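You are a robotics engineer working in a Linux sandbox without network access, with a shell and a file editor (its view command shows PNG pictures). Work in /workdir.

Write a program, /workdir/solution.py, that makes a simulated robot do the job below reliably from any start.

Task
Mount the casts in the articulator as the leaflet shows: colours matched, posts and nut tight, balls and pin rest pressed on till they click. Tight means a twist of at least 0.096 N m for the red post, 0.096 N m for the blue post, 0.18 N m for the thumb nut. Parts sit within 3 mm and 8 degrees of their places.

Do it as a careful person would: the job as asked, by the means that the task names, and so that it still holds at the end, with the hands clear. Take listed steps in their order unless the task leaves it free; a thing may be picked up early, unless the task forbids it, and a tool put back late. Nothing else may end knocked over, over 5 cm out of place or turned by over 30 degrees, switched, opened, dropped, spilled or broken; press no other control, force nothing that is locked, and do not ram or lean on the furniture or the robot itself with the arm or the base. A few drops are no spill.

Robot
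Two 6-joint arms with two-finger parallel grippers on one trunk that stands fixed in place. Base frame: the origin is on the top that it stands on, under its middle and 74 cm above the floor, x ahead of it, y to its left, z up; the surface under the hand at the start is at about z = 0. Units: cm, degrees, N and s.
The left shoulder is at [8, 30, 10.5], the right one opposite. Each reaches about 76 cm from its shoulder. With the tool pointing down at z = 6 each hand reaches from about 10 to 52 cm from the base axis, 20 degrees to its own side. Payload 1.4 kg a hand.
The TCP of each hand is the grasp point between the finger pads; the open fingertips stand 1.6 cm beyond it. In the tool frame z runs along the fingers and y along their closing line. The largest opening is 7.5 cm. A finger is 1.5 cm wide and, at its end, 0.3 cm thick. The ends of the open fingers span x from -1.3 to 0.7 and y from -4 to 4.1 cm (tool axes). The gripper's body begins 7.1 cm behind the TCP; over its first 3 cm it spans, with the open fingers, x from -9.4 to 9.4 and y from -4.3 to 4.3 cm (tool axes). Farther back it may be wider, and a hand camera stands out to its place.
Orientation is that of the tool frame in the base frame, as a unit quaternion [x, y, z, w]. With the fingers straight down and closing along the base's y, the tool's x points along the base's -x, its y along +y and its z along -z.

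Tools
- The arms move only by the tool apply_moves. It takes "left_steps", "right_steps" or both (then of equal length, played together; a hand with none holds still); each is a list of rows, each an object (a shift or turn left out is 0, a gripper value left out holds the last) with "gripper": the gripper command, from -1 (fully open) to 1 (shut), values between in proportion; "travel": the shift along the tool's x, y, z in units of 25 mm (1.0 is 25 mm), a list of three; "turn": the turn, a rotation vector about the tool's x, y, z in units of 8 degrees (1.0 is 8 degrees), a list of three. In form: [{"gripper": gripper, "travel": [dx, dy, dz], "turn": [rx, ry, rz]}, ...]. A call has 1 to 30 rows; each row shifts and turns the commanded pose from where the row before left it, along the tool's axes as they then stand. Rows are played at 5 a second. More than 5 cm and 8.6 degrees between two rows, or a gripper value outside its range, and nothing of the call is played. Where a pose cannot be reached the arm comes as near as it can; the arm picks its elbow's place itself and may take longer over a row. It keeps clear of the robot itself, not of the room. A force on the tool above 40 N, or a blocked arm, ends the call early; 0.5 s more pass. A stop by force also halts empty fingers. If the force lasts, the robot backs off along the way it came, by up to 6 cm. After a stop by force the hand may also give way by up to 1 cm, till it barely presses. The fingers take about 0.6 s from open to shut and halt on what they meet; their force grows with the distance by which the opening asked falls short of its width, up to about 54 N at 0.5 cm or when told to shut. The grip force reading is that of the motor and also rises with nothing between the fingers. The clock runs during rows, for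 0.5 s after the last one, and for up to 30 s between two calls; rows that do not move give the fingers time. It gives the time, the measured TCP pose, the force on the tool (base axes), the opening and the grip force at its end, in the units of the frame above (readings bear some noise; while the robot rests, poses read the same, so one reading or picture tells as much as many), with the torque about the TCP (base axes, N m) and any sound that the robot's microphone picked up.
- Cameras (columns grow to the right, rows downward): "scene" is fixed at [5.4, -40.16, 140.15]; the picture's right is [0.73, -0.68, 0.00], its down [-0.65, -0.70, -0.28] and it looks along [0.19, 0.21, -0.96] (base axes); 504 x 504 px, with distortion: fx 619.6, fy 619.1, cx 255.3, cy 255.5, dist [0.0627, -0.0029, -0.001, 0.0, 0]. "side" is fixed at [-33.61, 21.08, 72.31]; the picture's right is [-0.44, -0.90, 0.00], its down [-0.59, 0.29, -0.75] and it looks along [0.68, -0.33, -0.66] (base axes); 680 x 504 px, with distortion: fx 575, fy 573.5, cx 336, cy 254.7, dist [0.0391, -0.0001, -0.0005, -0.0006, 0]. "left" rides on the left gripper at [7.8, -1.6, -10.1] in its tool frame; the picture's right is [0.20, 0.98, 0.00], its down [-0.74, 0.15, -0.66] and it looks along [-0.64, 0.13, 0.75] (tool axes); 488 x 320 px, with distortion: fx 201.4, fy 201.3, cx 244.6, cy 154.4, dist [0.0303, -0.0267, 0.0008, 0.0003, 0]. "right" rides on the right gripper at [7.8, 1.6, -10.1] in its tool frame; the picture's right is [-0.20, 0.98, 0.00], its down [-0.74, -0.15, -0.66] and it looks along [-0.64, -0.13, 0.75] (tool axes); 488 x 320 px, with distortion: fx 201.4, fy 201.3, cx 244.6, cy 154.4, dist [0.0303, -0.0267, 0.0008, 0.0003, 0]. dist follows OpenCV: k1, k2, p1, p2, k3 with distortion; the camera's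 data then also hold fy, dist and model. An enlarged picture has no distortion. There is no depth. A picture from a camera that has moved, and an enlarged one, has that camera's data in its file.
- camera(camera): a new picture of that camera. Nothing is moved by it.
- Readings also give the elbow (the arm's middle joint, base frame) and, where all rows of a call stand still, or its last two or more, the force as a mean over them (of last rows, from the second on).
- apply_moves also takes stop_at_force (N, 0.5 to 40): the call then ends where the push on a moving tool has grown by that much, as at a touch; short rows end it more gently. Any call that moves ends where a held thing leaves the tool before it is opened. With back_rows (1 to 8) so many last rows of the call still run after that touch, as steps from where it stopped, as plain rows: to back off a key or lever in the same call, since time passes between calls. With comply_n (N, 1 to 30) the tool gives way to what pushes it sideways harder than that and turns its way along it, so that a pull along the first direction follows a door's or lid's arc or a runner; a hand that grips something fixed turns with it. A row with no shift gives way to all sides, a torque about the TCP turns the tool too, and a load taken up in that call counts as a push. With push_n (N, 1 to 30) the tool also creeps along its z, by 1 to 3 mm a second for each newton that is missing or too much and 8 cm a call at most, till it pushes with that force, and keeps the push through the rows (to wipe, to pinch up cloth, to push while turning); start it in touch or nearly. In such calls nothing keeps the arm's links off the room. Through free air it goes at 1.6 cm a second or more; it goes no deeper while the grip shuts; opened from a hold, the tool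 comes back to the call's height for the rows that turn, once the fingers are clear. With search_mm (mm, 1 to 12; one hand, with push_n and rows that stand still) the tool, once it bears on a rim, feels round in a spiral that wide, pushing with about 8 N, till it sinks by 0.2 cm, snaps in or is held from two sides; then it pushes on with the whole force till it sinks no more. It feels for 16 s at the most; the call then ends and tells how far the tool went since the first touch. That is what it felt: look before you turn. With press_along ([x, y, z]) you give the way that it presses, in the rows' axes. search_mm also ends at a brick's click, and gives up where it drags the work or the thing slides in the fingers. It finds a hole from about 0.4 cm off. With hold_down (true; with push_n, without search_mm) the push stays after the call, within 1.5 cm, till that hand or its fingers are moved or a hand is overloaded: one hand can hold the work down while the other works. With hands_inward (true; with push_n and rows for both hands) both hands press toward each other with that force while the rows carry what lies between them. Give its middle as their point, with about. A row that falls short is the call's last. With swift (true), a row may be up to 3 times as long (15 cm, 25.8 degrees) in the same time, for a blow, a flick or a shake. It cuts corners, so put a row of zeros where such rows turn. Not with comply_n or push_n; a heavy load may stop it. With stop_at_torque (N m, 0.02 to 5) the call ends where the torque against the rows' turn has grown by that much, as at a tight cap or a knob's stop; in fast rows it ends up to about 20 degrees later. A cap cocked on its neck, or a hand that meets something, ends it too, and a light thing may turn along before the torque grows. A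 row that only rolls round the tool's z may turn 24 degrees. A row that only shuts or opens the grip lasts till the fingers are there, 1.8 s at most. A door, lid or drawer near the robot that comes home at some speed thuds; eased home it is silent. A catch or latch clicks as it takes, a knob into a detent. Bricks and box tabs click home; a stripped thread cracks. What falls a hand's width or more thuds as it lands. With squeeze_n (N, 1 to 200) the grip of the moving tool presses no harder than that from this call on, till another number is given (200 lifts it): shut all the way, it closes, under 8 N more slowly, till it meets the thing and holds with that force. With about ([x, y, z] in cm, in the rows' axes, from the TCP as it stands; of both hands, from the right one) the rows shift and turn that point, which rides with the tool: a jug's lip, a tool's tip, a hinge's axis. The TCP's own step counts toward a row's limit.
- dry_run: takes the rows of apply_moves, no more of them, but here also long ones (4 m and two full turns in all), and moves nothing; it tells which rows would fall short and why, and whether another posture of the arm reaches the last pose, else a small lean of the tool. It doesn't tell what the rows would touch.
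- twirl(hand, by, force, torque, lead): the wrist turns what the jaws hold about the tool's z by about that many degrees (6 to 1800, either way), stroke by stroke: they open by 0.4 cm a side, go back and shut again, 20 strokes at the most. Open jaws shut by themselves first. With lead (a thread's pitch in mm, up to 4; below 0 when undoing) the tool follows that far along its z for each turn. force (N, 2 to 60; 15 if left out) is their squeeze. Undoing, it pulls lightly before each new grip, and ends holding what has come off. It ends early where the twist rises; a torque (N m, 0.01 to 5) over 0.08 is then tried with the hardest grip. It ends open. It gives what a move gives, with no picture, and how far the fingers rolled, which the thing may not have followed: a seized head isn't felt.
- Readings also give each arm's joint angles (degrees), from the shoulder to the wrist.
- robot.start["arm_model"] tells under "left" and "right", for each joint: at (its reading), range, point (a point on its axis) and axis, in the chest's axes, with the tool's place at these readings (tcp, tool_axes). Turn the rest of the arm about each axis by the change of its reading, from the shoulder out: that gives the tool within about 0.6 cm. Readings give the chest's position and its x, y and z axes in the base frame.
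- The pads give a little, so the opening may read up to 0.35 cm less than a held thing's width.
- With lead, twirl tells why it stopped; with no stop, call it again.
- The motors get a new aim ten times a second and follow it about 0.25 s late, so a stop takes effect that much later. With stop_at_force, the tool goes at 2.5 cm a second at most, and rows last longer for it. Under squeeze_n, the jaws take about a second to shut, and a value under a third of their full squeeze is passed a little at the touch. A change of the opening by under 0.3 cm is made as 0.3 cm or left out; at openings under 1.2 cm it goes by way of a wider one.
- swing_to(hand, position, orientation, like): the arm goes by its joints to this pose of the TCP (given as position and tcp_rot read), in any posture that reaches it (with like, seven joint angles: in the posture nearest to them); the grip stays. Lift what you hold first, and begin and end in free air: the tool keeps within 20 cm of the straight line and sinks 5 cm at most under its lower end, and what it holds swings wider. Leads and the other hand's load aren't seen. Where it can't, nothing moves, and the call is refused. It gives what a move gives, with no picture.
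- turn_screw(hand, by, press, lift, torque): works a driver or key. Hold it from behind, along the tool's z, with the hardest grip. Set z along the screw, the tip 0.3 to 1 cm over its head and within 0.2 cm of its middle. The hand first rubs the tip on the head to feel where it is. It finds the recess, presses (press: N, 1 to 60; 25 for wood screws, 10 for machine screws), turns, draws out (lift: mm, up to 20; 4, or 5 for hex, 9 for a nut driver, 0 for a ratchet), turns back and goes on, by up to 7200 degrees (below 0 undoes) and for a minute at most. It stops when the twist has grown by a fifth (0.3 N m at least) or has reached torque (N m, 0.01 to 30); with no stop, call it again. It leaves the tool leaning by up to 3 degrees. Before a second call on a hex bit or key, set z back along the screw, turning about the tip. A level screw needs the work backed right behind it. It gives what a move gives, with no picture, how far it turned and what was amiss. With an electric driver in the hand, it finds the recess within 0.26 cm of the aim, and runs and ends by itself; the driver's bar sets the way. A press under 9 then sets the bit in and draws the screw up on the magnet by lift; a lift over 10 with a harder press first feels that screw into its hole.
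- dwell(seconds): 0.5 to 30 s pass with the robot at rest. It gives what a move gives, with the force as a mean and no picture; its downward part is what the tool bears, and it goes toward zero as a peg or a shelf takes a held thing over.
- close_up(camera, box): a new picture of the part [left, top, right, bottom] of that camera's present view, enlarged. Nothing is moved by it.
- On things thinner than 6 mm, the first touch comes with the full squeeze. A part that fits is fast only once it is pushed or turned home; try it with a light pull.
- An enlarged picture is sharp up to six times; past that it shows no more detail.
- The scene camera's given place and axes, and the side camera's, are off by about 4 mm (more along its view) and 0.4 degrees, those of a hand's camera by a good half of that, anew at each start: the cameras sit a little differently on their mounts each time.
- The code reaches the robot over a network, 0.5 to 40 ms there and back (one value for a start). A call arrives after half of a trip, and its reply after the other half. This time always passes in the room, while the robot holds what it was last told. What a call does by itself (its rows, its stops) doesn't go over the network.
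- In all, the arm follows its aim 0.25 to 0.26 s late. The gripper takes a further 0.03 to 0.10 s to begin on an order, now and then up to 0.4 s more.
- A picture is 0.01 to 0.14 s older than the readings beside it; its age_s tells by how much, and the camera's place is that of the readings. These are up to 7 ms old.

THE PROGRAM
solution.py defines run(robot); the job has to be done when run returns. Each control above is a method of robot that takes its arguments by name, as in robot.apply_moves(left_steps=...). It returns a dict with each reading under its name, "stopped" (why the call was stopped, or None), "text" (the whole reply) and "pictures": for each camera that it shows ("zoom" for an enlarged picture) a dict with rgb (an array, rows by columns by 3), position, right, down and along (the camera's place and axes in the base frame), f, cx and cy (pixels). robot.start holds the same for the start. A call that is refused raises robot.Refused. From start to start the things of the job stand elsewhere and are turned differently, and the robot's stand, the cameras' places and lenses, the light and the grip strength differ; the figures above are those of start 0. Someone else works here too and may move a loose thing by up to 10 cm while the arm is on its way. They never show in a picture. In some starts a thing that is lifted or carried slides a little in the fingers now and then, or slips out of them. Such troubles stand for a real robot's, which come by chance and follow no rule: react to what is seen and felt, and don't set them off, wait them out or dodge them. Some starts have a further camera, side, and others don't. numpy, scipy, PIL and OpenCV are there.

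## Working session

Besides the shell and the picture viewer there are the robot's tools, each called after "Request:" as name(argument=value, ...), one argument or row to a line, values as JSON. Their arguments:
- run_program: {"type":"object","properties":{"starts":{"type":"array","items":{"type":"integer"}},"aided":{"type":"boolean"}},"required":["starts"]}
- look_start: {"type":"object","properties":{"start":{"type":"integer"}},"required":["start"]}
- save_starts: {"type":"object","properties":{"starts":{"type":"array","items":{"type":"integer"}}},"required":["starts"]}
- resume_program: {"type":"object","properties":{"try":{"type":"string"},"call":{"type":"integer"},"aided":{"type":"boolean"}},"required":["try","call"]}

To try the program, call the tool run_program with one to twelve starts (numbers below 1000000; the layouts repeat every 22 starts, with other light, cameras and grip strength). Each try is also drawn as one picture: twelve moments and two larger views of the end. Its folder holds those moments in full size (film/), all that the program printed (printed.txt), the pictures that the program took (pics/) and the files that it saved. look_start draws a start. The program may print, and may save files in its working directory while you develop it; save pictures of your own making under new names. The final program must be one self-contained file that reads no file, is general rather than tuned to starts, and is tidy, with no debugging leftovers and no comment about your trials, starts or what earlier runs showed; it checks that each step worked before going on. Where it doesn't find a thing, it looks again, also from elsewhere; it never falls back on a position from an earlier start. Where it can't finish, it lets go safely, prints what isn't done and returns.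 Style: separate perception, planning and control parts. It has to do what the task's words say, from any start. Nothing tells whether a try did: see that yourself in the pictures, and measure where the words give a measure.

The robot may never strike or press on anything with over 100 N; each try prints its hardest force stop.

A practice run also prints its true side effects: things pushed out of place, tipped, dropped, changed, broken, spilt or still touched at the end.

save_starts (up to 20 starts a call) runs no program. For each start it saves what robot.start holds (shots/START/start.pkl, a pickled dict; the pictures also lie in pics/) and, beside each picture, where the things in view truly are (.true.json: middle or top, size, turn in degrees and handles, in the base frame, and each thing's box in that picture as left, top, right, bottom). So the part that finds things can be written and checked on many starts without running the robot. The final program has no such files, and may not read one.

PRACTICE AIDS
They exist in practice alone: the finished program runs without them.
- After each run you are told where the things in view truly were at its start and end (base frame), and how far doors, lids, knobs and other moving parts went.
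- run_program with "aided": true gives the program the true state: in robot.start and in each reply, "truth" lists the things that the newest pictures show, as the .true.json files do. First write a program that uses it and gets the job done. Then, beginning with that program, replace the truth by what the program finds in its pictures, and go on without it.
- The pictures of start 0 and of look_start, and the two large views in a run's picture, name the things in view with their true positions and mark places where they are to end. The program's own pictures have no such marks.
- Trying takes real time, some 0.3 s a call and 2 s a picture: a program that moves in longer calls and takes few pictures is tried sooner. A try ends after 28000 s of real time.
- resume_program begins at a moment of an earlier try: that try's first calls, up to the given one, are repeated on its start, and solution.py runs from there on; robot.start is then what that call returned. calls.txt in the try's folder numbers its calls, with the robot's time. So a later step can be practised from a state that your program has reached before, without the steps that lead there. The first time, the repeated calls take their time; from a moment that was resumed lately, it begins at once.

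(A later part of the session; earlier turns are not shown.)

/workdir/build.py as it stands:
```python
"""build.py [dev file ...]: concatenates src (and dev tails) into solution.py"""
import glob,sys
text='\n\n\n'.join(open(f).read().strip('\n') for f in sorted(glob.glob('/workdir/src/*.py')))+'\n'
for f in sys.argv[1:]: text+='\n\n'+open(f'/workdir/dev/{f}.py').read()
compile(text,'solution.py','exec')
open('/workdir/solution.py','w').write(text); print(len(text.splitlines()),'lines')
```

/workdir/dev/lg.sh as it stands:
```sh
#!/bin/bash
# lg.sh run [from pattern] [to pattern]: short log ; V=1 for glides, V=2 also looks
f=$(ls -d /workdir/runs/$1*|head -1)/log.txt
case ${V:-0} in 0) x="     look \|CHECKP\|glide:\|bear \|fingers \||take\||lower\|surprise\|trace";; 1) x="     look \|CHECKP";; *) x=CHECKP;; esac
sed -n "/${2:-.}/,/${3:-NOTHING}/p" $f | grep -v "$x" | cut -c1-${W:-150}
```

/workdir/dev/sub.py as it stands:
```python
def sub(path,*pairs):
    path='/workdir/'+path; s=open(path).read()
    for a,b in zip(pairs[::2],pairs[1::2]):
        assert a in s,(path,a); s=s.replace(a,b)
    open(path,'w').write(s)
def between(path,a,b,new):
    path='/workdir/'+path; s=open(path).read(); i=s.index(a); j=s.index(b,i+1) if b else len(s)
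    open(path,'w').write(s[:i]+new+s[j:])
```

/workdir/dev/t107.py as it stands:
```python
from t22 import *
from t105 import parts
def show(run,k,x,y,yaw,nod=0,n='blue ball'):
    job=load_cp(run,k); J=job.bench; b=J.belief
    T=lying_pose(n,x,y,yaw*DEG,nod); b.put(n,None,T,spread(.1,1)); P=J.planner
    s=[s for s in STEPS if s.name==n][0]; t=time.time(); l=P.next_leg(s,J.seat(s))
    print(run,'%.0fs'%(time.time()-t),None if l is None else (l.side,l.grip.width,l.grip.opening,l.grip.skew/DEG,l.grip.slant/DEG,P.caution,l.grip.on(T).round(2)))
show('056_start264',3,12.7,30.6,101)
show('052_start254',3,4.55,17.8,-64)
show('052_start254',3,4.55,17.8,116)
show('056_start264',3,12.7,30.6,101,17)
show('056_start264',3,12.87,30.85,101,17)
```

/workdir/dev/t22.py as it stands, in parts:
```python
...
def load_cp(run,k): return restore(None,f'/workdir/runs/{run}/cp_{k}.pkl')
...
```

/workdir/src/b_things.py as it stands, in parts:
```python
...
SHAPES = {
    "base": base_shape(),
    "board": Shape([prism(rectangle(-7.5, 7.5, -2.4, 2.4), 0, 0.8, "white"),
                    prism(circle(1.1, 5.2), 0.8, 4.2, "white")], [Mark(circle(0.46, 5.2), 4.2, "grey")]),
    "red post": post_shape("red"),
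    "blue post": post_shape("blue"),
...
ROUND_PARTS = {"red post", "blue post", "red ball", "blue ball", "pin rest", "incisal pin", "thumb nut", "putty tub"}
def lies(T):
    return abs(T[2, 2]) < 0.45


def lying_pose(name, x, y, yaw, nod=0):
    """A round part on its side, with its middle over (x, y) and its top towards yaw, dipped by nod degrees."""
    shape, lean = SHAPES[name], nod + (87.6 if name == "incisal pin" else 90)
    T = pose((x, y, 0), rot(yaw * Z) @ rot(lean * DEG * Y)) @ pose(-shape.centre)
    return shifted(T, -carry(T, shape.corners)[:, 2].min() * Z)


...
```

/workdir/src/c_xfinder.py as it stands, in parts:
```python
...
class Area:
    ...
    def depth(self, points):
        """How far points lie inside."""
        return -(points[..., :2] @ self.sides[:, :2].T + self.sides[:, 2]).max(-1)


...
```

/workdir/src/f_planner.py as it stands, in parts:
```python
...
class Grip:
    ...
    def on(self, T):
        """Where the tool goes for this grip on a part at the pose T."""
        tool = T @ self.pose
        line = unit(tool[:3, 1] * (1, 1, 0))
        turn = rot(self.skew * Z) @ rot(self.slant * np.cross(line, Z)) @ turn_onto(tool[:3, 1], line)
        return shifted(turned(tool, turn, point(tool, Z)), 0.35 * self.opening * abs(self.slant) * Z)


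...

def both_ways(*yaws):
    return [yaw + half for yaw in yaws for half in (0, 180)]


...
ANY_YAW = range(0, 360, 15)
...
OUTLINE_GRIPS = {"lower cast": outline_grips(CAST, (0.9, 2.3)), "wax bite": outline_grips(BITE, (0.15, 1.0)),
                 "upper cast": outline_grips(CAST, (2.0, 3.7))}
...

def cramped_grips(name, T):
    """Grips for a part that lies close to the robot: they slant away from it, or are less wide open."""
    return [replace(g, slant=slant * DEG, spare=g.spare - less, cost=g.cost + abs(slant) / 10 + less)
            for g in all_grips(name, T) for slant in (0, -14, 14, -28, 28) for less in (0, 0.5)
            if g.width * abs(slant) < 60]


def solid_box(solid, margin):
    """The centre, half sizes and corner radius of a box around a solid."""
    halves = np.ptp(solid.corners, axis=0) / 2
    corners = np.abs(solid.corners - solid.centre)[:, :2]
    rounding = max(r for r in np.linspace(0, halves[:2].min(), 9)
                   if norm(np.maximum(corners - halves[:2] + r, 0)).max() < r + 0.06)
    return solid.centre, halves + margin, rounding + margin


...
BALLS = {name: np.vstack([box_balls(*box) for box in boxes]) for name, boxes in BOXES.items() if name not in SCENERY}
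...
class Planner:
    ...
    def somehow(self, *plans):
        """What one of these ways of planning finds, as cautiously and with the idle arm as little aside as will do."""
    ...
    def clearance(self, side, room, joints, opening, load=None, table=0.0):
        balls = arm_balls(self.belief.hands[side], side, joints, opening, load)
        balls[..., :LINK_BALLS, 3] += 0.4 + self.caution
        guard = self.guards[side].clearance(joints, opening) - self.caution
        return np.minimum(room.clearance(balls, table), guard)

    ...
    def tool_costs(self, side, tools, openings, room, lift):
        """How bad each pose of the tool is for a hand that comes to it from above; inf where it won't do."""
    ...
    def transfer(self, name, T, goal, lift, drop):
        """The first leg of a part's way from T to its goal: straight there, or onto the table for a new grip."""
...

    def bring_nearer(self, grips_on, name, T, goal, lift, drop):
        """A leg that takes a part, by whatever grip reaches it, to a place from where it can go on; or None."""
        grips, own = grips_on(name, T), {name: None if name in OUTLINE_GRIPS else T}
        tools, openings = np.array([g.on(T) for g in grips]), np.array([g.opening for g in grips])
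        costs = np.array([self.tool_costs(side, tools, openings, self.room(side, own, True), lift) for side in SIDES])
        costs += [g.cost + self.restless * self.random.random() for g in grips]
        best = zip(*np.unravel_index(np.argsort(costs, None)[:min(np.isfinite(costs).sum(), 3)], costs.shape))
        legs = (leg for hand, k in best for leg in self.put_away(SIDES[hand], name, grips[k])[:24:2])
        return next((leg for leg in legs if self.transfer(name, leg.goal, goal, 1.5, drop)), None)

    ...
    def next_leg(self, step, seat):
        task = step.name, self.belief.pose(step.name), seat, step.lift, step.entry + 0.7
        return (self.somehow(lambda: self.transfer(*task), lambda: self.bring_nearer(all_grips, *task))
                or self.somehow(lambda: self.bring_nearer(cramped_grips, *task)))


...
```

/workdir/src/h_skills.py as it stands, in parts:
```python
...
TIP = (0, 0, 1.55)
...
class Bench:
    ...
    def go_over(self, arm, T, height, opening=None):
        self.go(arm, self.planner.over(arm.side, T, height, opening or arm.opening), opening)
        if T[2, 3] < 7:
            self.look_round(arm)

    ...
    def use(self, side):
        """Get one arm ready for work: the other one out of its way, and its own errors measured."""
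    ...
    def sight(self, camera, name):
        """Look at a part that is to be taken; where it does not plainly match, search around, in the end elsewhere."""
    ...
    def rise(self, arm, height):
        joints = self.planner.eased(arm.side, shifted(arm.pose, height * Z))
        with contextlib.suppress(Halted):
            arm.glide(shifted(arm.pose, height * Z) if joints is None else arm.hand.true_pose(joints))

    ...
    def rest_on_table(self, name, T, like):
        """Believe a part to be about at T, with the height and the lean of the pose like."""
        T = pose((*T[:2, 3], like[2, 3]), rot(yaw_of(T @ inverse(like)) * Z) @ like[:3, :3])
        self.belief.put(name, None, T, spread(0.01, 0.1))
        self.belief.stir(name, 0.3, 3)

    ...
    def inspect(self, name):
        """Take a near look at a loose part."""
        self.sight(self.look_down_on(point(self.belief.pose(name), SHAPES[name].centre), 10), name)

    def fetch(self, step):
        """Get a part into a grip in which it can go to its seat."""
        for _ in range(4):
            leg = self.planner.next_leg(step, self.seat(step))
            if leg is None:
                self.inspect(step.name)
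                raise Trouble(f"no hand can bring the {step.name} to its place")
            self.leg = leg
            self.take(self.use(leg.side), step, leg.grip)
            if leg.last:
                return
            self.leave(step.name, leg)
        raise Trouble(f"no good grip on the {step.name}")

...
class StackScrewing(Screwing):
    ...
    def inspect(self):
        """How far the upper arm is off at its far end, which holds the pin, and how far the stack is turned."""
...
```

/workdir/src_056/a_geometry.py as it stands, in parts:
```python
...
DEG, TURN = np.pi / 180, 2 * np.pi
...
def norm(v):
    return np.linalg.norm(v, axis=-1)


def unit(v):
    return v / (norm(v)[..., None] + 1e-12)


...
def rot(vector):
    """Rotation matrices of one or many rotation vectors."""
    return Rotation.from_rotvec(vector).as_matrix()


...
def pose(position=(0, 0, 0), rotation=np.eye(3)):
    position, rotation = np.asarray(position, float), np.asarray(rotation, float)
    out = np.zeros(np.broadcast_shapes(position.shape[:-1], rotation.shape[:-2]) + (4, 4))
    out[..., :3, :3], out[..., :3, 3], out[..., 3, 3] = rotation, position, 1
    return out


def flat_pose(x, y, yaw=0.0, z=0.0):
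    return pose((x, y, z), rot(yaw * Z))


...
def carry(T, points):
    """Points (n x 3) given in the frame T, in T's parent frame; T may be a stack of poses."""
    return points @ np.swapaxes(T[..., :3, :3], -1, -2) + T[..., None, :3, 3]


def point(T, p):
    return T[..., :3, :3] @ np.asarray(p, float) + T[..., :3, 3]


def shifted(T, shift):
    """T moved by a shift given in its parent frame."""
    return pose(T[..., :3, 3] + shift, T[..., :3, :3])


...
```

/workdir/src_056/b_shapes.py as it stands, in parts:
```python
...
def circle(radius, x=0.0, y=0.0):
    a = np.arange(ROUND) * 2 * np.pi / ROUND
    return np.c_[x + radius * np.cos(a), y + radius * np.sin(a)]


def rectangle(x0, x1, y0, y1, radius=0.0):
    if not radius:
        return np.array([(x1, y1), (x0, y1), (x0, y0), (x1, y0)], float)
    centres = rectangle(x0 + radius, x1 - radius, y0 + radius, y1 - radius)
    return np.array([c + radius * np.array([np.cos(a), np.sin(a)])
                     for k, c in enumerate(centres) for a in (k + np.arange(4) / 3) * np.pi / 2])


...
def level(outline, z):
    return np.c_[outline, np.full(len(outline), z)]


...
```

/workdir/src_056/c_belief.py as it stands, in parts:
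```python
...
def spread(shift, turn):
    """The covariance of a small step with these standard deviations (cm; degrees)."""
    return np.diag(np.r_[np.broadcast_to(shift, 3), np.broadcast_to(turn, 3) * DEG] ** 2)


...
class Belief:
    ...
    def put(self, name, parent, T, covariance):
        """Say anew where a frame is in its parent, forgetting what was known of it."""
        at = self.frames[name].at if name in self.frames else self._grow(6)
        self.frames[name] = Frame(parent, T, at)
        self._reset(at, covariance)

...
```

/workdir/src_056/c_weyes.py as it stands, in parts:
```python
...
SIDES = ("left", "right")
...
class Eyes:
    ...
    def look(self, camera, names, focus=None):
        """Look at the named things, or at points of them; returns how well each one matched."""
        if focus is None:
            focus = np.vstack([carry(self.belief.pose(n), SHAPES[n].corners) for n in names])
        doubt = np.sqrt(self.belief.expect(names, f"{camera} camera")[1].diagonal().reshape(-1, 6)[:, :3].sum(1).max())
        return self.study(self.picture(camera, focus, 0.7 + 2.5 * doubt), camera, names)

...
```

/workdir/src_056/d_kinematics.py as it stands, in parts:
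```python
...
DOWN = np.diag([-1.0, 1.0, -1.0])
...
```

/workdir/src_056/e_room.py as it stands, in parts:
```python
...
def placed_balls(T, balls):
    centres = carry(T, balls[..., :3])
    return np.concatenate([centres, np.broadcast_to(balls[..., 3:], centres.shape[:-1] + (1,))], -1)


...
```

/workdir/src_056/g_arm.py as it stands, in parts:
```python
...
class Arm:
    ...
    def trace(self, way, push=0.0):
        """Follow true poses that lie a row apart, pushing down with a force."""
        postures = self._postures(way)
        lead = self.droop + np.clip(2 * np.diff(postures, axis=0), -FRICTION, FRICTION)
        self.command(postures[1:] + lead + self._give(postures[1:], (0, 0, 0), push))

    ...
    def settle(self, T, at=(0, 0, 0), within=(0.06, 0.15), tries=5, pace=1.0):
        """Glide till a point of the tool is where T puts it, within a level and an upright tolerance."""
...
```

```bash
cd /workdir && cp solution_051.py solution.py; V=2 W=190 dev/lg.sh 061_start254 | grep -v "at truth\|astray\|swing" | head -70
```

```text
[293 462s] do blue ball
[294 462s] ||find [blue ball]
[302 462s]    search scene 1 lost ['blue ball']
[304 462s]    search left 1 lost []
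[304 462s]    plan leg(right grip(tilt -130 skew 20) [ 45.71 -30.     0.89] c1.7 relay) -14.999999999999998
[306 482s] ||take right blue ball grip(tilt -130 skew 20)
[307 483s]    fingers 3.59 0.0 {}
[312 488s]     look r blue ball m0.83 l14 d1.04
[313 488s]     look r blue ball m0.82 l15 d0.14
[315 490s]     look r blue ball m0.79 l14 d0.07
[316 490s]    dip 90 90
[317 491s]     > apply_moves {'right hand out of reach, approached as far as the arm can': "row 2 (row 2: the arm would meet the robot's body; short by 0.4 cm and 0.0 degrees)"}
[317 491s]    halts [np.float64(0.457926082611084)]
[317 491s] |||||TROUBLE in glide : the right arm came too near to the robot @ ['glide', 'command', 'call']
[317 491s] |recover blue ball the right arm came too near to the robot
[319 493s]    fingers 4.89 0.0 {}
[321 494s]    plan leg(right grip(tilt -120 skew 10) [ 45.71 -30.     0.89] c1.7 relay) -14.999999999999998
[321 494s] ||take right blue ball grip(tilt -120 skew 10)
[322 504s]    fingers 3.59 0.1 {}
[327 506s]     look r blue ball m0.79 l14 d0.26
[329 508s]      surprise blue ball as right sees it 25
[329 508s]     look r blue ball m0.76 l15 d0.18
[330 508s]    dip 90 90
[332 509s]     look r blue ball m0.82 l14 d0.36
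[335 511s]   truth blue ball [4.5, 17.7, 0.9] yaw -64.0 tilt 90 [-0.3, 2.1] belief [ 4.07 17.73  0.89] yaw 23.6 tilt 90.0
[336 513s]    fingers 0.0 10.7 {'squeeze_n': 35}
[337 514s] |||TROUBLE in take : the fingers missed the blue ball @ ['take']
[337 514s] |recover blue ball the fingers missed the blue ball
[339 516s]    fingers 2.29 0.1 {}
[341 517s]    plan leg(right grip(tilt -120 skew 10) [ 45.71 -30.     0.89] c1.7 relay) -14.999999999999998
[341 517s] ||take right blue ball grip(tilt -120 skew 10)
[345 524s]     look r blue ball m0.38 l15 d1.34
[345 524s]    gone right ['blue ball']
[345 524s] ||||TROUBLE in reach_for : the blue ball is not where it was @ ['reach_for', 'go_over', 'look_round']
[345 524s] |recover blue ball the blue ball is not where it was
[347 527s]    fingers 4.89 0.0 {}
[348 528s] ||find [blue ball]
[356 528s]    search scene 1 lost ['blue ball']
[364 528s]    search right 1 lost ['blue ball']
[367 544s]    search scene 1 lost []
[368 544s]    plan None -14.999999999999998
[368 544s] ||inspect blue ball
[369 566s]    look down on [ 4.01 19.11  0.89] right
[370 566s]     look r blue ball m0.67 l14 d1.14
[370 566s] ||TROUBLE in attempt : no hand can bring the blue ball to its place @ ['attempt', 'mount', 'fetch']
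[370 566s] |recover blue ball no hand can bring the blue ball to its place
[372 568s]    fingers 7.49 0.2 {}
[374 569s]    plan None -14.999999999999998
[374 569s] ||inspect blue ball
[376 585s]    look down on [ 4.54 19.05  0.89] right
[377 585s]     look r blue ball m0.70 l14 d0.36
[377 585s] ||TROUBLE in attempt : no hand can bring the blue ball to its place @ ['attempt', 'mount', 'fetch']
[377 585s] |recover blue ball no hand can bring the blue ball to its place
[379 587s]    fingers 7.49 0.1 {}
[381 588s]    plan None -14.999999999999998
[381 588s] ||inspect blue ball
[382 604s]    look down on [ 4.57 19.06  0.89] right
[383 604s]     look r blue ball m0.71 l14 d0.31
[383 604s] ||TROUBLE in attempt : no hand can bring the blue ball to its place @ ['attempt', 'mount', 'fetch']
[383 604s] |recover blue ball no hand can bring the blue ball to its place
[385 606s]    fingers 7.49 0.0 {}
[387 607s]    plan None -14.999999999999998
[387 607s] ||inspect blue ball
[388 622s]    look down on [ 4.58 19.06  0.89] right
[389 622s]     look r blue ball m0.72 l14 d0.30
[389 622s] ||TROUBLE in attempt : no hand can bring the blue ball to its place @ ['attempt', 'mount', 'fetch']
[389 622s] |recover blue ball no hand can bring the blue ball to its place
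[391 624s]    fingers 7.49 0.0 {}
[393 625s]    plan None -14.999999999999998
[393 625s] ||inspect blue ball
```

```bash
cd /workdir && python3 - <<'EOF'
import sys; sys.path.insert(0,'dev')
from sub import sub, between
between('src/f_planner.py','def cramped_grips(name, T):','def solid_box(','''def cramped_grips(name, T):
    """Grips for a part that lies close to the robot: less wide open, or slanting as far as both pads still meet it."""
    grips = [replace(g, slant=slant * DEG, spare=g.spare - less, cost=g.cost + abs(slant) / 10 + less)
             for g in all_grips(name, T) for slant in (0, -14, 14, -21, 21) for less in (0, 0.5)]
    return [g for g in grips if g.opening * abs(g.slant) < 1.15]


''')
EOF
cd dev && python3 t107.py; cd ..; python3 build.py spy tr trf x9
```

```text
056_start264 9s ('left', 2.58, 3.88, 0.0, 14.0, -0.4, array([[-0.83, -0.19, -0.53, 12.73],
       [-0.28,  0.95,  0.11, 30.39],
       [ 0.49,  0.24, -0.84,  2.16],
       [ 0.  ,  0.  ,  0.  ,  1.  ]]))
052_start254 11s None
052_start254 10s ('left', 1.8, 4.1, -20.0, -14.0, -0.4, array([[ 0.03,  0.96, -0.26,  4.84],
       [ 0.87,  0.1 ,  0.48, 17.25],
       [ 0.49, -0.24, -0.84,  2.13],
       [ 0.  ,  0.  ,  0.  ,  1.  ]]))
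056_start264 8s ('left', 2.58, 3.88, 0.0, 14.0, -0.4, array([[-0.83, -0.19, -0.53, 12.72],
       [-0.28,  0.95,  0.11, 30.42],
       [ 0.49,  0.24, -0.84,  2.13],
       [ 0.  ,  0.  ,  0.  ,  1.  ]]))
056_start264 8s ('left', 2.58, 4.38, 10.0, 14.0, -0.4, array([[-0.85, -0.35, -0.4 , 12.86],
       [-0.41,  0.91,  0.09, 30.69],
       [ 0.33,  0.24, -0.91,  2.2 ],
       [ 0.  ,  0.  ,  0.  ,  1.  ]]))
3577 lines
```

Request:
resume_program(
  try="052_start254",
  call=302,
  aided=true,
)

```text
start 254: the program ran to its end; ended at 648 s after 83 calls; force stops 0; side effects: none; picture: runs/062_start254/film.png
truly, at the start (base frame, cm): articulator base middle [30.5, 7.8, 1.4], turned -96.0 degrees; cross beam middle [34.9, 27.8, 0.5], turned -86.0 degrees; green mounting plate middle [24.7, -8.4, 0.8], turned 9.0 degrees; lower cast middle [40.5, -35.8, 1.9], turned -60.0 degrees; wax bite middle [37.6, -16.2, 0.5], turned -155.0 degrees; upper cast middle [43.7, -6.2, 2.2], turned 97.0 degrees; orange mounting plate middle [10.9, -4.0, 1.5], turned -86.0 degrees; upper arm middle [46.4, 30.5, 0.8], turned 179.0 degrees; incisal pin middle [22.3, 27.2, 7.0], turned -95.0 degrees; red post middle [23.2, 37.4, 5.2], turned -95.0 degrees; red hinge ball middle [35.3, -7.3, 0.9], turned -155.0 degrees; blue post middle [22.8, 32.2, 5.2], turned -95.0 degrees; blue hinge ball middle [9.0, 10.9, 0.9], turned 26.0 degrees; pin rest middle [41.1, 47.6, 0.6], turned 31.0 degrees; thumb nut middle [29.1, -21.2, 0.8], turned -109.0 degrees; parts board middle [22.8, 32.2, 2.1], turned -95.0 degrees
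truly, at the end (base frame, cm): articulator base middle [30.5, 7.8, 1.4], turned -96.0 degrees; cross beam middle [36.9, 7.0, 8.8], turned -96.0 degrees; green mounting plate middle [24.7, -8.4, 0.8], turned 9.0 degrees; lower cast middle [40.5, -35.8, 1.9], turned -60.0 degrees; wax bite middle [37.6, -16.2, 0.5], turned -155.0 degrees; upper cast middle [43.7, -6.2, 2.2], turned 97.0 degrees; orange mounting plate middle [10.9, -4.0, 1.5], turned -86.0 degrees; upper arm middle [46.4, 30.5, 0.8], turned 179.0 degrees; incisal pin middle [22.3, 27.2, 7.0], turned -95.0 degrees; red post middle [37.5, 12.5, 5.9], turned 119.0 degrees; red hinge ball middle [35.3, -7.3, 0.9], turned -155.0 degrees; blue post middle [36.3, 1.6, 5.9], turned 100.0 degrees; blue hinge ball middle [4.5, 17.7, 0.9], turned -64.0 degrees; pin rest middle [41.1, 47.6, 0.6], turned 31.0 degrees; thumb nut middle [29.1, -21.2, 0.8], turned -109.0 degrees; parts board middle [22.8, 32.2, 2.1], turned -95.0 degrees
```

```bash
cd /workdir && cp solution_051.py solution.py; V=2 W=190 dev/lg.sh 062_start254 | grep -v "at truth\|astray\|swing" | head -60
```

```text
[293 462s] do blue ball
[294 462s] ||find [blue ball]
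[302 462s]    search scene 1 lost ['blue ball']
[304 462s]    search left 1 lost []
[304 462s]    plan leg(right grip(tilt -120) [ 45.71 -30.     0.89] c1.5 relay) -14.999999999999998
[306 485s] ||take right blue ball grip(tilt -120)
[307 486s]    fingers 3.12 0.1 {}
[312 492s]     look r blue ball m0.84 l14 d1.14
[313 492s]     look r blue ball m0.84 l15 d0.06
[314 493s]     > apply_moves {'right hand out of reach, approached as far as the arm can': "row 2 (row 2: the arm would meet the robot's body; short by 0.5 cm and 1.0 degrees)"}
[314 493s]    halts [np.float64(0.9721911430358887)]
[314 493s] |||||TROUBLE in glide : the right arm came too near to the robot @ ['glide', 'command', 'call']
[314 493s] |recover blue ball the right arm came too near to the robot
[316 495s]    fingers 4.42 0.1 {}
[318 496s]    plan None -14.999999999999998
[318 496s] ||inspect blue ball
[320 512s]    look down on [ 4.24 17.76  0.89] right
[321 512s]     look r blue ball m0.72 l14 d0.78
[321 512s] ||TROUBLE in attempt : no hand can bring the blue ball to its place @ ['attempt', 'mount', 'fetch']
[321 512s] |recover blue ball no hand can bring the blue ball to its place
[323 514s]    fingers 7.49 0.0 {}
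[325 515s]    plan None -14.999999999999998
[325 515s] ||inspect blue ball
[326 528s]    look down on [ 4.27 17.85  0.89] right
[327 528s]     look r blue ball m0.73 l14 d0.44
[327 528s] ||TROUBLE in attempt : no hand can bring the blue ball to its place @ ['attempt', 'mount', 'fetch']
[327 528s] |recover blue ball no hand can bring the blue ball to its place
[329 530s]    fingers 7.49 0.1 {}
[331 531s]    plan None -14.999999999999998
[331 531s] ||inspect blue ball
[332 544s]    look down on [ 4.29 17.88  0.89] right
[333 544s]     look r blue ball m0.72 l14 d0.41
[333 544s] ||TROUBLE in attempt : no hand can bring the blue ball to its place @ ['attempt', 'mount', 'fetch']
[333 544s] |recover blue ball no hand can bring the blue ball to its place
[335 546s]    fingers 7.49 0.1 {}
[337 547s]    plan None -14.999999999999998
[337 547s] ||inspect blue ball
[338 560s]    look down on [ 4.3  17.89  0.89] right
[339 560s]     look r blue ball m0.71 l14 d0.35
[339 560s] ||TROUBLE in attempt : no hand can bring the blue ball to its place @ ['attempt', 'mount', 'fetch']
[339 560s] |recover blue ball no hand can bring the blue ball to its place
[341 562s]    fingers 7.49 0.1 {}
[343 563s]    plan None -14.999999999999998
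[343 563s] ||inspect blue ball
[344 575s]    look down on [ 4.3  17.9   0.89] right
[345 575s]     look r blue ball m0.69 l14 d0.36
[345 575s] ||TROUBLE in attempt : no hand can bring the blue ball to its place @ ['attempt', 'mount', 'fetch']
[345 575s] |recover blue ball no hand can bring the blue ball to its place
[347 577s]    fingers 7.49 0.1 {}
[349 578s]    plan None -14.999999999999998
[349 578s] ||inspect blue ball
[350 592s]    look down on [ 4.3  17.91  0.89] right
[351 592s]     look r blue ball m0.70 l14 d0.58
[351 592s] ||TROUBLE in attempt : no hand can bring the blue ball to its place @ ['attempt', 'mount', 'fetch']
[351 592s] |recover blue ball no hand can bring the blue ball to its place
[353 593s]    fingers 7.49 0.0 {}
[355 595s]    plan None -14.999999999999998
[355 595s] ||inspect blue ball
[356 608s]    look down on [ 4.31 17.92  0.89] right
[357 608s]     look r blue ball m0.73 l14 d0.30
```

```bash
cd /workdir && sed -n 1,200p src/b_shapes.py | grep -n "class Shape" -A42; sed -n 1,120p src/a_geometry.py | grep -n "^def " ; sed -n 1,67p dev/tr.py
```

```text
115:class Shape:
116-    """What a thing looks like: convex solids, flat marks and at most one ball (centre, radius)."""
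117-
118-    def __init__(self, solids, marks=(), ball=None):
119-        self.solids, self.marks, self.ball = list(solids), list(marks), ball
120-        rows = [self._solid_edges(s) for s in self.solids if s.drawn] + [self._mark_edges(m) for m in self.marks]
121-        self.points, self.tangents, self.first, self.second, self.lengths, self.sharp, self.hollow = (
122-            np.concatenate(column) for column in zip(*rows))
123-        if ball:
124-            centre, radius = ball
125-            latitudes = np.linspace(-1.3, 1.3, 7)
126-            rings = [level(circle(radius * np.cos(a)), centre[2] + radius * np.sin(a)) for a in latitudes]
127-            self.solids.append(Solid(np.array(rings), "grey", drawn=False))
128-        self.corners = np.vstack([s.corners for s in self.solids])
129-        self.centre = (self.corners.min(0) + self.corners.max(0)) / 2
130-        self.radius = norm(self.corners - self.centre).max()
131-
132-    def _solid_edges(self, solid):
133-        a, b, first, second = solid.edges()
134-        edge, points, tangents, lengths = along_edges(a, b)
135-        first, second = first[edge], second[edge]
136-        cosine = (first * second).sum(1, keepdims=True)
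137-        others = [s for s in self.solids if s.drawn and s is not solid]
138-
139-        def buried(offset, solids=others):
140-            return np.any([s.contains(points + 0.015 * offset) for s in solids] + [np.zeros(len(points), bool)], 0)
141-
142-        def seamless(face, other):
143-            beyond = 2 * unit(other - cosine * face)
144-            return buried(beyond - face, [s for s in others if s.colour == solid.colour]) & ~buried(beyond + face)
145-
146-        off_first, off_second = buried(first - second / 2), buried(second - first / 2)
147-        hollow = buried(first + second)
148-        keep = np.where(hollow, off_first ^ off_second, ~(off_first | off_second))
149-        keep &= ~(seamless(first, second) | seamless(second, first))
150-        first, second = (np.where((hollow & off)[:, None], -normal, normal)
151-                         for off, normal in ((off_first, first), (off_second, second)))
152-        return [v[keep] for v in (points, tangents, first, second, lengths, cosine[:, 0] < np.cos(33 * DEG), hollow)]
153-
154-    @staticmethod
155-    def _mark_edges(mark):
156-        ring = level(mark.outline, mark.z)
157-        _, points, tangents, lengths = along_edges(ring, np.roll(ring, -1, 0))
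28:def norm(v):
32:def unit(v):
36:def wrap(angle):
40:def rot(vector):
45:def rotvec(matrix):
49:def turn_onto(a, b):
55:def pose(position=(0, 0, 0), rotation=np.eye(3)):
62:def flat_pose(x, y, yaw=0.0, z=0.0):
66:def yaw_of(T):
70:def inverse(T):
75:def carry(T, points):
80:def point(T, p):
84:def shifted(T, shift):
89:def turned(T, rotation, centre):
94:def nudge(step):
99:def step_of(T):
103:def adjoint(T):
111:def between(A, B, fractions):
118:def gap(A, B):
import traceback
DEPTH=[0]
def brief(v):
    if isinstance(v,(Arm,)): return v.side
    if isinstance(v,Step): return v.name
    if isinstance(v,Grip): return 'grip(tilt %.0f%s)'%(np.arccos(-v.pose[2,2].clip(-1,1))/DEG*np.sign(v.pose[2,0]+1e-9),' skew %.0f'%(v.skew/DEG) if v.skew else '')
    if isinstance(v,Leg): return f'leg({v.side} {brief(v.grip)} {v.goal[:3,3]} c{v.cost:.1f} {"last" if v.last else "relay"})'
    if isinstance(v,(float,np.floating)): return '%.2f'%v
    if isinstance(v,(list,tuple)): return '['+', '.join(map(brief,v))+']'
    if isinstance(v,(str,int,bool,Trouble)) or v is None: return str(v)
    return '.'
def traced(cls,name,after=None,quiet=False):
    f=getattr(cls,name)
    def g(self,*a,**k):
        if not quiet: log('|'*DEPTH[0]+name,*map(brief,a))
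        DEPTH[0]+=1
        try: r=f(self,*a,**k)
        except Trouble as e:
            if not hasattr(e,'told'): e.told=1; log('|'*DEPTH[0]+'TROUBLE in',name,':',e,'@',[x.name for x in traceback.extract_tb(e.__traceback__) if x.name!='g'])
            raise
        finally: DEPTH[0]-=1
        if after:
            try: after(self,r,*a,**k)
            except KeyError: pass
        return r
    setattr(cls,name,g)
def seat_err(J,name):
    t=Spy.truth[name]; B=truth_pose('base'); B[2,3]=0; s=[s for s in STEPS if s.name==name][0]
    c=point(inverse(B),t['centre']); T=J.belief.relative(name,'base')[0]
    log(f"   = {name}: true xy {c[:2]-s.seat[:2]-SHAPES[name].centre[:2]} z {t['foot_top_z']} yaw {wrap((t['yaw']-Spy.truth['base']['yaw'])*DEG)/DEG:.0f} tilt {t['tilt']} | belief {T[:3,3]-s.seat} yaw {yaw_of(T)/DEG:.1f} tilt {np.arccos(min(1,T[2,2]))/DEG:.1f}")
def _glide(arm,r,T,*a,**k):
    if k.get('learn')==False: log('   glide: miss',arm.pose[:3,3]-T[:3,3],'F',arm.force,*[(Spy.truth[n]['foot_top_z'][0],Spy.truth[n]['tilt']) for n in SHAPES if n in Spy.truth and arm.belief.root(n)==arm.side])
traced(Arm,'glide',_glide,True)
traced(Arm,'fingers',lambda arm,r,*a,**k:log('   fingers',arm.opening,r[arm.side+'_gripper_force'],k),True)
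traced(Planner,'next_leg',lambda s,r,*a:log('   plan',brief(r),s.parking[0]/DEG),True); traced(Planner,'sweep',lambda s,r,*a:log('   sweep',brief(r)),True)
traced(Bench,'place',lambda J,r,step:step.name=='thumb nut' and log('PLACED nut'),True)
traced(Bench,'calibrate',lambda J,r,arm:log('   cal',arm.hand.values[:3],arm.hand.values[3:11]/DEG,'mount',J.belief.frames[arm.side+' camera'].pose[:3,3]))
traced(Bench,'reach_for',lambda J,r,arm,name,grip,lift:errs(J,name),True)
traced(Bench,'take',lambda J,r,arm,step,grip:log('   in hand',step_of(J.belief.frames[step.name].pose@grip.pose)/U6))
traced(Bench,'line_up',lambda J,r,arm,name,onto,goal,h:seat_err(J,name),True)
traced(Bench,'lower',lambda J,r,arm,step,goal:seat_err(J,step.name))
traced(Bench,'set_down',lambda J,r,arm,name,T:errs(J,name)); traced(Bench,'leave',lambda J,r,name,leg:errs(J,name),True)
traced(Finder,'check_dip',lambda s,r,cam,n:log('   dip %.0f'%(np.arccos(s.belief.pose(n)[2,2])/DEG),Spy.truth.get(n,{}).get('tilt')),True)
traced(Bench,'push_on',lambda J,r,arm,step,g,aside:log('   sank to %.2f'%J.height(step.name,g),r,aside,*([Spy.truth[step.name]['foot_top_z'][0],Spy.truth[step.name]['tilt']] if step.name in Spy.truth else [])),True)
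traced(Bench,'astray',lambda J,r,step:log('   astray %.2f %.2f %.1f'%(r[0],r[1],r[2]/DEG)),True)
def _tyaw(): return '%.0f'%(wrap((Spy.truth['upper cast']['yaw']-Spy.truth['base']['yaw'])*DEG)/DEG)
traced(Screwing,'stroke',lambda S,r,a,b,sq=200,push=0:log(f'   stroke {(b-a)/DEG:.0f} sq {sq} push {push} Tz {r:.3f} togo {S.to_go/TURN:.2f}',Spy.truth.get(S.name,{}).get('foot_top_z'),*([_tyaw()] if S.name=='thumb nut' else [])),True)
traced(StackScrewing,'stack_yaw',lambda S,r:log('   stack yaw %.1f true'%(r/DEG),_tyaw()),True)
traced(StackScrewing,'inspect',lambda S,r:[log('   off centre',S.belief.pose('base')[:3,:3].T@r[0],'yaw %.1f'%(r[1]/DEG))]+[seat_err(S.bench,n) for n in ('upper arm','orange plate')],True)
traced(Bench,'press',lambda J,r,step:seat_err(J,step.name)); traced(Arm,'bear_down',lambda arm,r,T,at,f:log('   bear',f,point(arm.pose,at)-point(T,at),arm.force),True); traced(Screwing,'run',lambda S,r:seat_err(S.bench,S.name))
traced(Bench,'slide_base',lambda J,r,leg:errs(J,'base')); traced(Bench,'find'); traced(Bench,'sight',None,True); traced(Bench,'check_seated',None,True)
traced(Finder,'search',lambda s,r,camera,names,*_:log('   search',camera,len(names),'lost',r),True)
traced(Finder,'gone',lambda s,r,cam,names:r and log('   gone',cam,r),True); traced(Arm,'swing',lambda s,r,q:log('   swing',s.side,((s.hand.joints-q)/DEG).round(1)),True)
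traced(Eyes,'see_fingers',lambda s,r,side:log('   fingers seen m%.2f'%r.match,s.belief.frames[side+' camera'].pose[:3,3]),True); traced(Bench,'inspect'); traced(Finder,'check_arrow',lambda s,r,cam,n:'plate' in n and log('   arrow',cam,n,r),True); traced(Guard,'note_halt',lambda s,r,*a:log('   halts',[h[1] for h in s.halts]),True)
traced(Bench,'look_down_on',lambda J,r,spot,d:log('   look down on',spot,r),True); traced(Arm,'back_out'); traced(Job,'recover'); traced(Job,'attempt',None,True)
def look_at(J,tag):
    p=J.eyes.picture('scene',carry(J.belief.pose('base'),np.array([[-8,-9,0],[8,9,14],[8,-9,0],[-8,9,14.]])),1); cv2.imwrite(f'scene_{tag}.png',p.rgb[:,:,::-1].astype(np.uint8))
def _done(job,r,step):
    checkpoint(job,STEPS.index(step)+1); log('DONE',step.name,'cpu %.0f'%time.process_time(),time.strftime('%H:%M')); seat_err(job.bench,step.name)
traced(Job,'do',_done); traced(Job,'survey',lambda job,r:checkpoint(job,0))
def _sur(b,r,name,*a):
    if r>SURPRISING: log('     surprise',name,'%.0f'%r)
traced(Belief,'surprise',_sur,True)
_run=run
def run(robot):
    try: _run(Spy(robot)); log('END')
    except Exception: log('CRASH',traceback.format_exc()); raise
```

```bash
cd /workdir && rm -rf src_062 && cp -r src src_062 && python3 - <<'EOF'
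import sys; sys.path.insert(0,'dev')
from sub import sub, between
sub('src/f_planner.py',
'''def both_ways(*yaws):''','''def touches(spot):
    """Poses in which the shut fingertips bear on a spot, from all sides above it."""
    angles = np.array(list(itertools.product(ANY_YAW, range(-45, 46, 15), range(-60, 61, 15)))) * DEG
    turns = rot(angles[:, :1] * Z) @ DOWN @ rot(angles[:, 1:2] * Y) @ rot(angles[:, 2:] * X)
    corners = level(rectangle(-0.5, 0.5, -0.3, 0.3), 1.5) @ turns.transpose(0, 2, 1)
    bearing = np.exp(-corners[..., 2:] / 0.05)
    return pose(spot - (bearing * corners).sum(1) / bearing.sum(1), turns)


def both_ways(*yaws):''',
'''    def bring_nearer(self, grips_on, name, T, goal, lift, drop):
        """A leg that takes a part, by whatever grip reaches it, to a place from where it can go on; or None."""
        grips, own = grips_on(name, T), {name: None if name in OUTLINE_GRIPS else T}
        tools, openings = np.array([g.on(T) for g in grips]), np.array([g.opening for g in grips])
        costs = np.array([self.tool_costs(side, tools, openings, self.room(side, own, True), lift) for side in SIDES])
        costs += [g.cost + self.restless * self.random.random() for g in grips]
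''','''    def hand_costs(self, tools, openings, moved, lift):
        """How bad each pose of the tool is for the left hand, and for the right one."""
        return np.array([self.tool_costs(side, tools, openings, self.room(side, moved, True), lift) for side in SIDES])

    def reach_costs(self, name, T, grips, lift):
        """For each hand: how bad it is to take a part at the pose T with each of these grips."""
        tools, openings = np.array([g.on(T) for g in grips]), np.array([g.opening for g in grips])
        costs = self.hand_costs(tools, openings, {name: None if name in OUTLINE_GRIPS else T}, lift)
        return costs + [g.cost + self.restless * self.random.random() for g in grips]

    def drag(self, name):
        """The hand, the tool's pose on top of a small round part and the shift that draws it to where a grip gets it."""
        T, body = self.belief.pose(name), SHAPES[name].solids[0]
        tools = touches(np.r_[point(T, body.centre)[:2], carry(T, body.corners)[:, 2].max()])
        room, shut = self.room("left", {name: None}, True), np.zeros(len(tools))
        starts, drags = self.hand_costs(tools, shut, {name: None}, 1.0), []
        headings = np.outer((1, -1), unit(T[:3, 2] * (1, 1, 0))) if lies(T) else level(circle(1)[::2], 0)
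        for way in np.vstack([3 * headings, 6 * headings]) if np.isfinite(starts.min()) else []:
            path = shifted(T, np.outer((0, 0.3, 0.6, 1), way))
            free = room.clearance(placed_balls(path, BALLS[name]), np.inf)
            if free.min() > min(free[0], 0.5) - 0.2 and self.finder.table.depth(path[-1, :3, 3]) > 3:
                costs = starts + self.hand_costs(shifted(tools, way), shut, {name: None}, 1.0)
                hand, k = np.unravel_index(costs.argmin(), costs.shape)
                later = self.reach_costs(name, path[-1], all_grips(name, T), 1.5).min()
                drags.append((costs.min() + later + norm(way) / 3, SIDES[hand], tools[k], way))
        return min((drag for drag in drags if np.isfinite(drag[0])), key=lambda drag: drag[0], default=[None])[1:] or None

    def bring_nearer(self, grips_on, name, T, goal, lift, drop):
        """A leg that takes a part, by whatever grip reaches it, to a place from where it can go on; or None."""
        grips = grips_on(name, T)
        costs = self.reach_costs(name, T, grips, lift)
''',
'''        return (self.somehow(lambda: self.transfer(*task), lambda: self.bring_nearer(all_grips, *task))
                or self.somehow(lambda: self.bring_nearer(cramped_grips, *task)))
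''','''        return self.somehow(lambda: self.transfer(*task), lambda: self.bring_nearer(all_grips, *task))
''')
sub('src/h_skills.py',
'''    def fetch(self, step):''','''    def drag(self, name):
        """Bear on the top of a part that no grip reaches, and draw it along the table."""
        plan = self.planner.somehow(lambda: self.planner.drag(name))
        if plan is None:
            return
        side, tool, way = plan
        arm, planned = self.use(side), point(self.belief.pose(name), SHAPES[name].solids[0].centre)

        def aim(height):
            return shifted(tool, point(self.belief.pose(name), SHAPES[name].solids[0].centre) - planned + height * Z)

        self.go_over(arm, aim(0), 0, 0.1)
        self.sight(side, name)
        for height in (0.6, 0.3):
            arm.settle(aim(height), TIP, (0.1, 0.15), 3)
            self.eyes.look(side, [name])
        T = self.belief.pose(name)
        arm.trace(shifted(aim(-0.1), np.outer(np.linspace(-0.3, 1, 20).clip(0), way)), push=3.0)
        self.rise(arm, 2.5)
        self.rest_on_table(name, shifted(T, way), T)
        self.sight(side, name)

    def fetch(self, step):''',
'''                self.inspect(step.name)
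''','''                self.inspect(step.name)
                if step.name in ROUND_PARTS:
                    self.drag(step.name)
''')
EOF
sed -n 84,88p src/a_geometry.py; grep -n "^ROUND\b\|^ROUND =" src/*.py; cat > dev/t110.py <<'EOF'
from t22 import *
def show(run,k,x,y,yaw,nod=0,n='blue ball'):
    job=load_cp(run,k); J=job.bench; b=J.belief
    T=lying_pose(n,x,y,yaw*DEG,nod) if 'ball' in n else flat_pose(x,y,yaw*DEG); b.put(n,None,T,spread(.1,1)); P=J.planner
    t=time.time(); d=P.somehow(lambda:P.drag(n))
    print(run,n,x,y,'%.0fs'%(time.time()-t),None if d is None else (d[0],d[1][:3,2].round(2),d[1][:3,1].round(2),d[2].round(1),P.caution,round(P.parking[0]/DEG)))
show('056_start264',3,12.7,30.6,101,17)
show('052_start254',3,4.5,17.7,116)
show('052_start254',3,4.1,19.1,106)
show('056_start264',3,12.4,31.4,0,0,'pin rest')
show('056_start264',3,12.1,31.3,0,0,'thumb nut')
show('056_start267',3,75.5,30.2,10)
show('056_start267',3,73.5,36.9,0,0,'pin rest')
show('056_start267',3,76.1,44.6,0,0,'pin rest')
EOF
cd dev; python3 t110.py
```

```text
def shifted(T, shift):
    """T moved by a shift given in its parent frame."""
    return pose(T[..., :3, 3] + shift, T[..., :3, :3])


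src/b_shapes.py:6:ROUND = 40
056_start264 blue ball 12.7 30.6 1s ('left', array([-0.55, -0.02, -0.84]), array([-0.37,  0.9 ,  0.22]), array([ 1.1, -5.9,  0. ]), 0.6, -15)
052_start254 blue ball 4.5 17.7 1s ('left', array([-0.22,  0.5 , -0.84]), array([0.13, 0.87, 0.48]), array([ 1.3, -2.7, -0. ]), 0.6, -15)
052_start254 blue ball 4.1 19.1 5s ('right', array([-0.18,  0.71, -0.68]), array([0.18, 0.71, 0.68]), array([ 0.8, -2.9, -0. ]), -0.4, -15)
056_start264 pin rest 12.4 31.4 4s ('left', array([-0.47, -0.29, -0.84]), array([-0.77,  0.6 ,  0.22]), array([ 3.5, -4.9,  0. ]), 0.6, -15)
056_start264 thumb nut 12.1 31.3 4s ('left', array([-0.5 , -0.43, -0.75]), array([-0.87,  0.25,  0.43]), array([ 2.4, -1.8,  0. ]), 0.6, -15)
056_start267 blue ball 75.5 30.2 1s ('left', array([ 0.73,  0.01, -0.68]), array([-0.64, -0.36, -0.68]), array([-5.9, -1. , -0. ]), 0.6, -15)
056_start267 pin rest 73.5 36.9 3s ('left', array([ 0.68, -0.18, -0.71]), array([ 0.68, -0.18,  0.71]), array([-2.4, -1.8,  0. ]), 0.6, -15)
056_start267 pin rest 76.1 44.6 2s ('left', array([ 0.84,  0.22, -0.5 ]), array([-0.48, -0.13, -0.87]), array([-5.7, -1.9,  0. ]), 0.6, -15)
```

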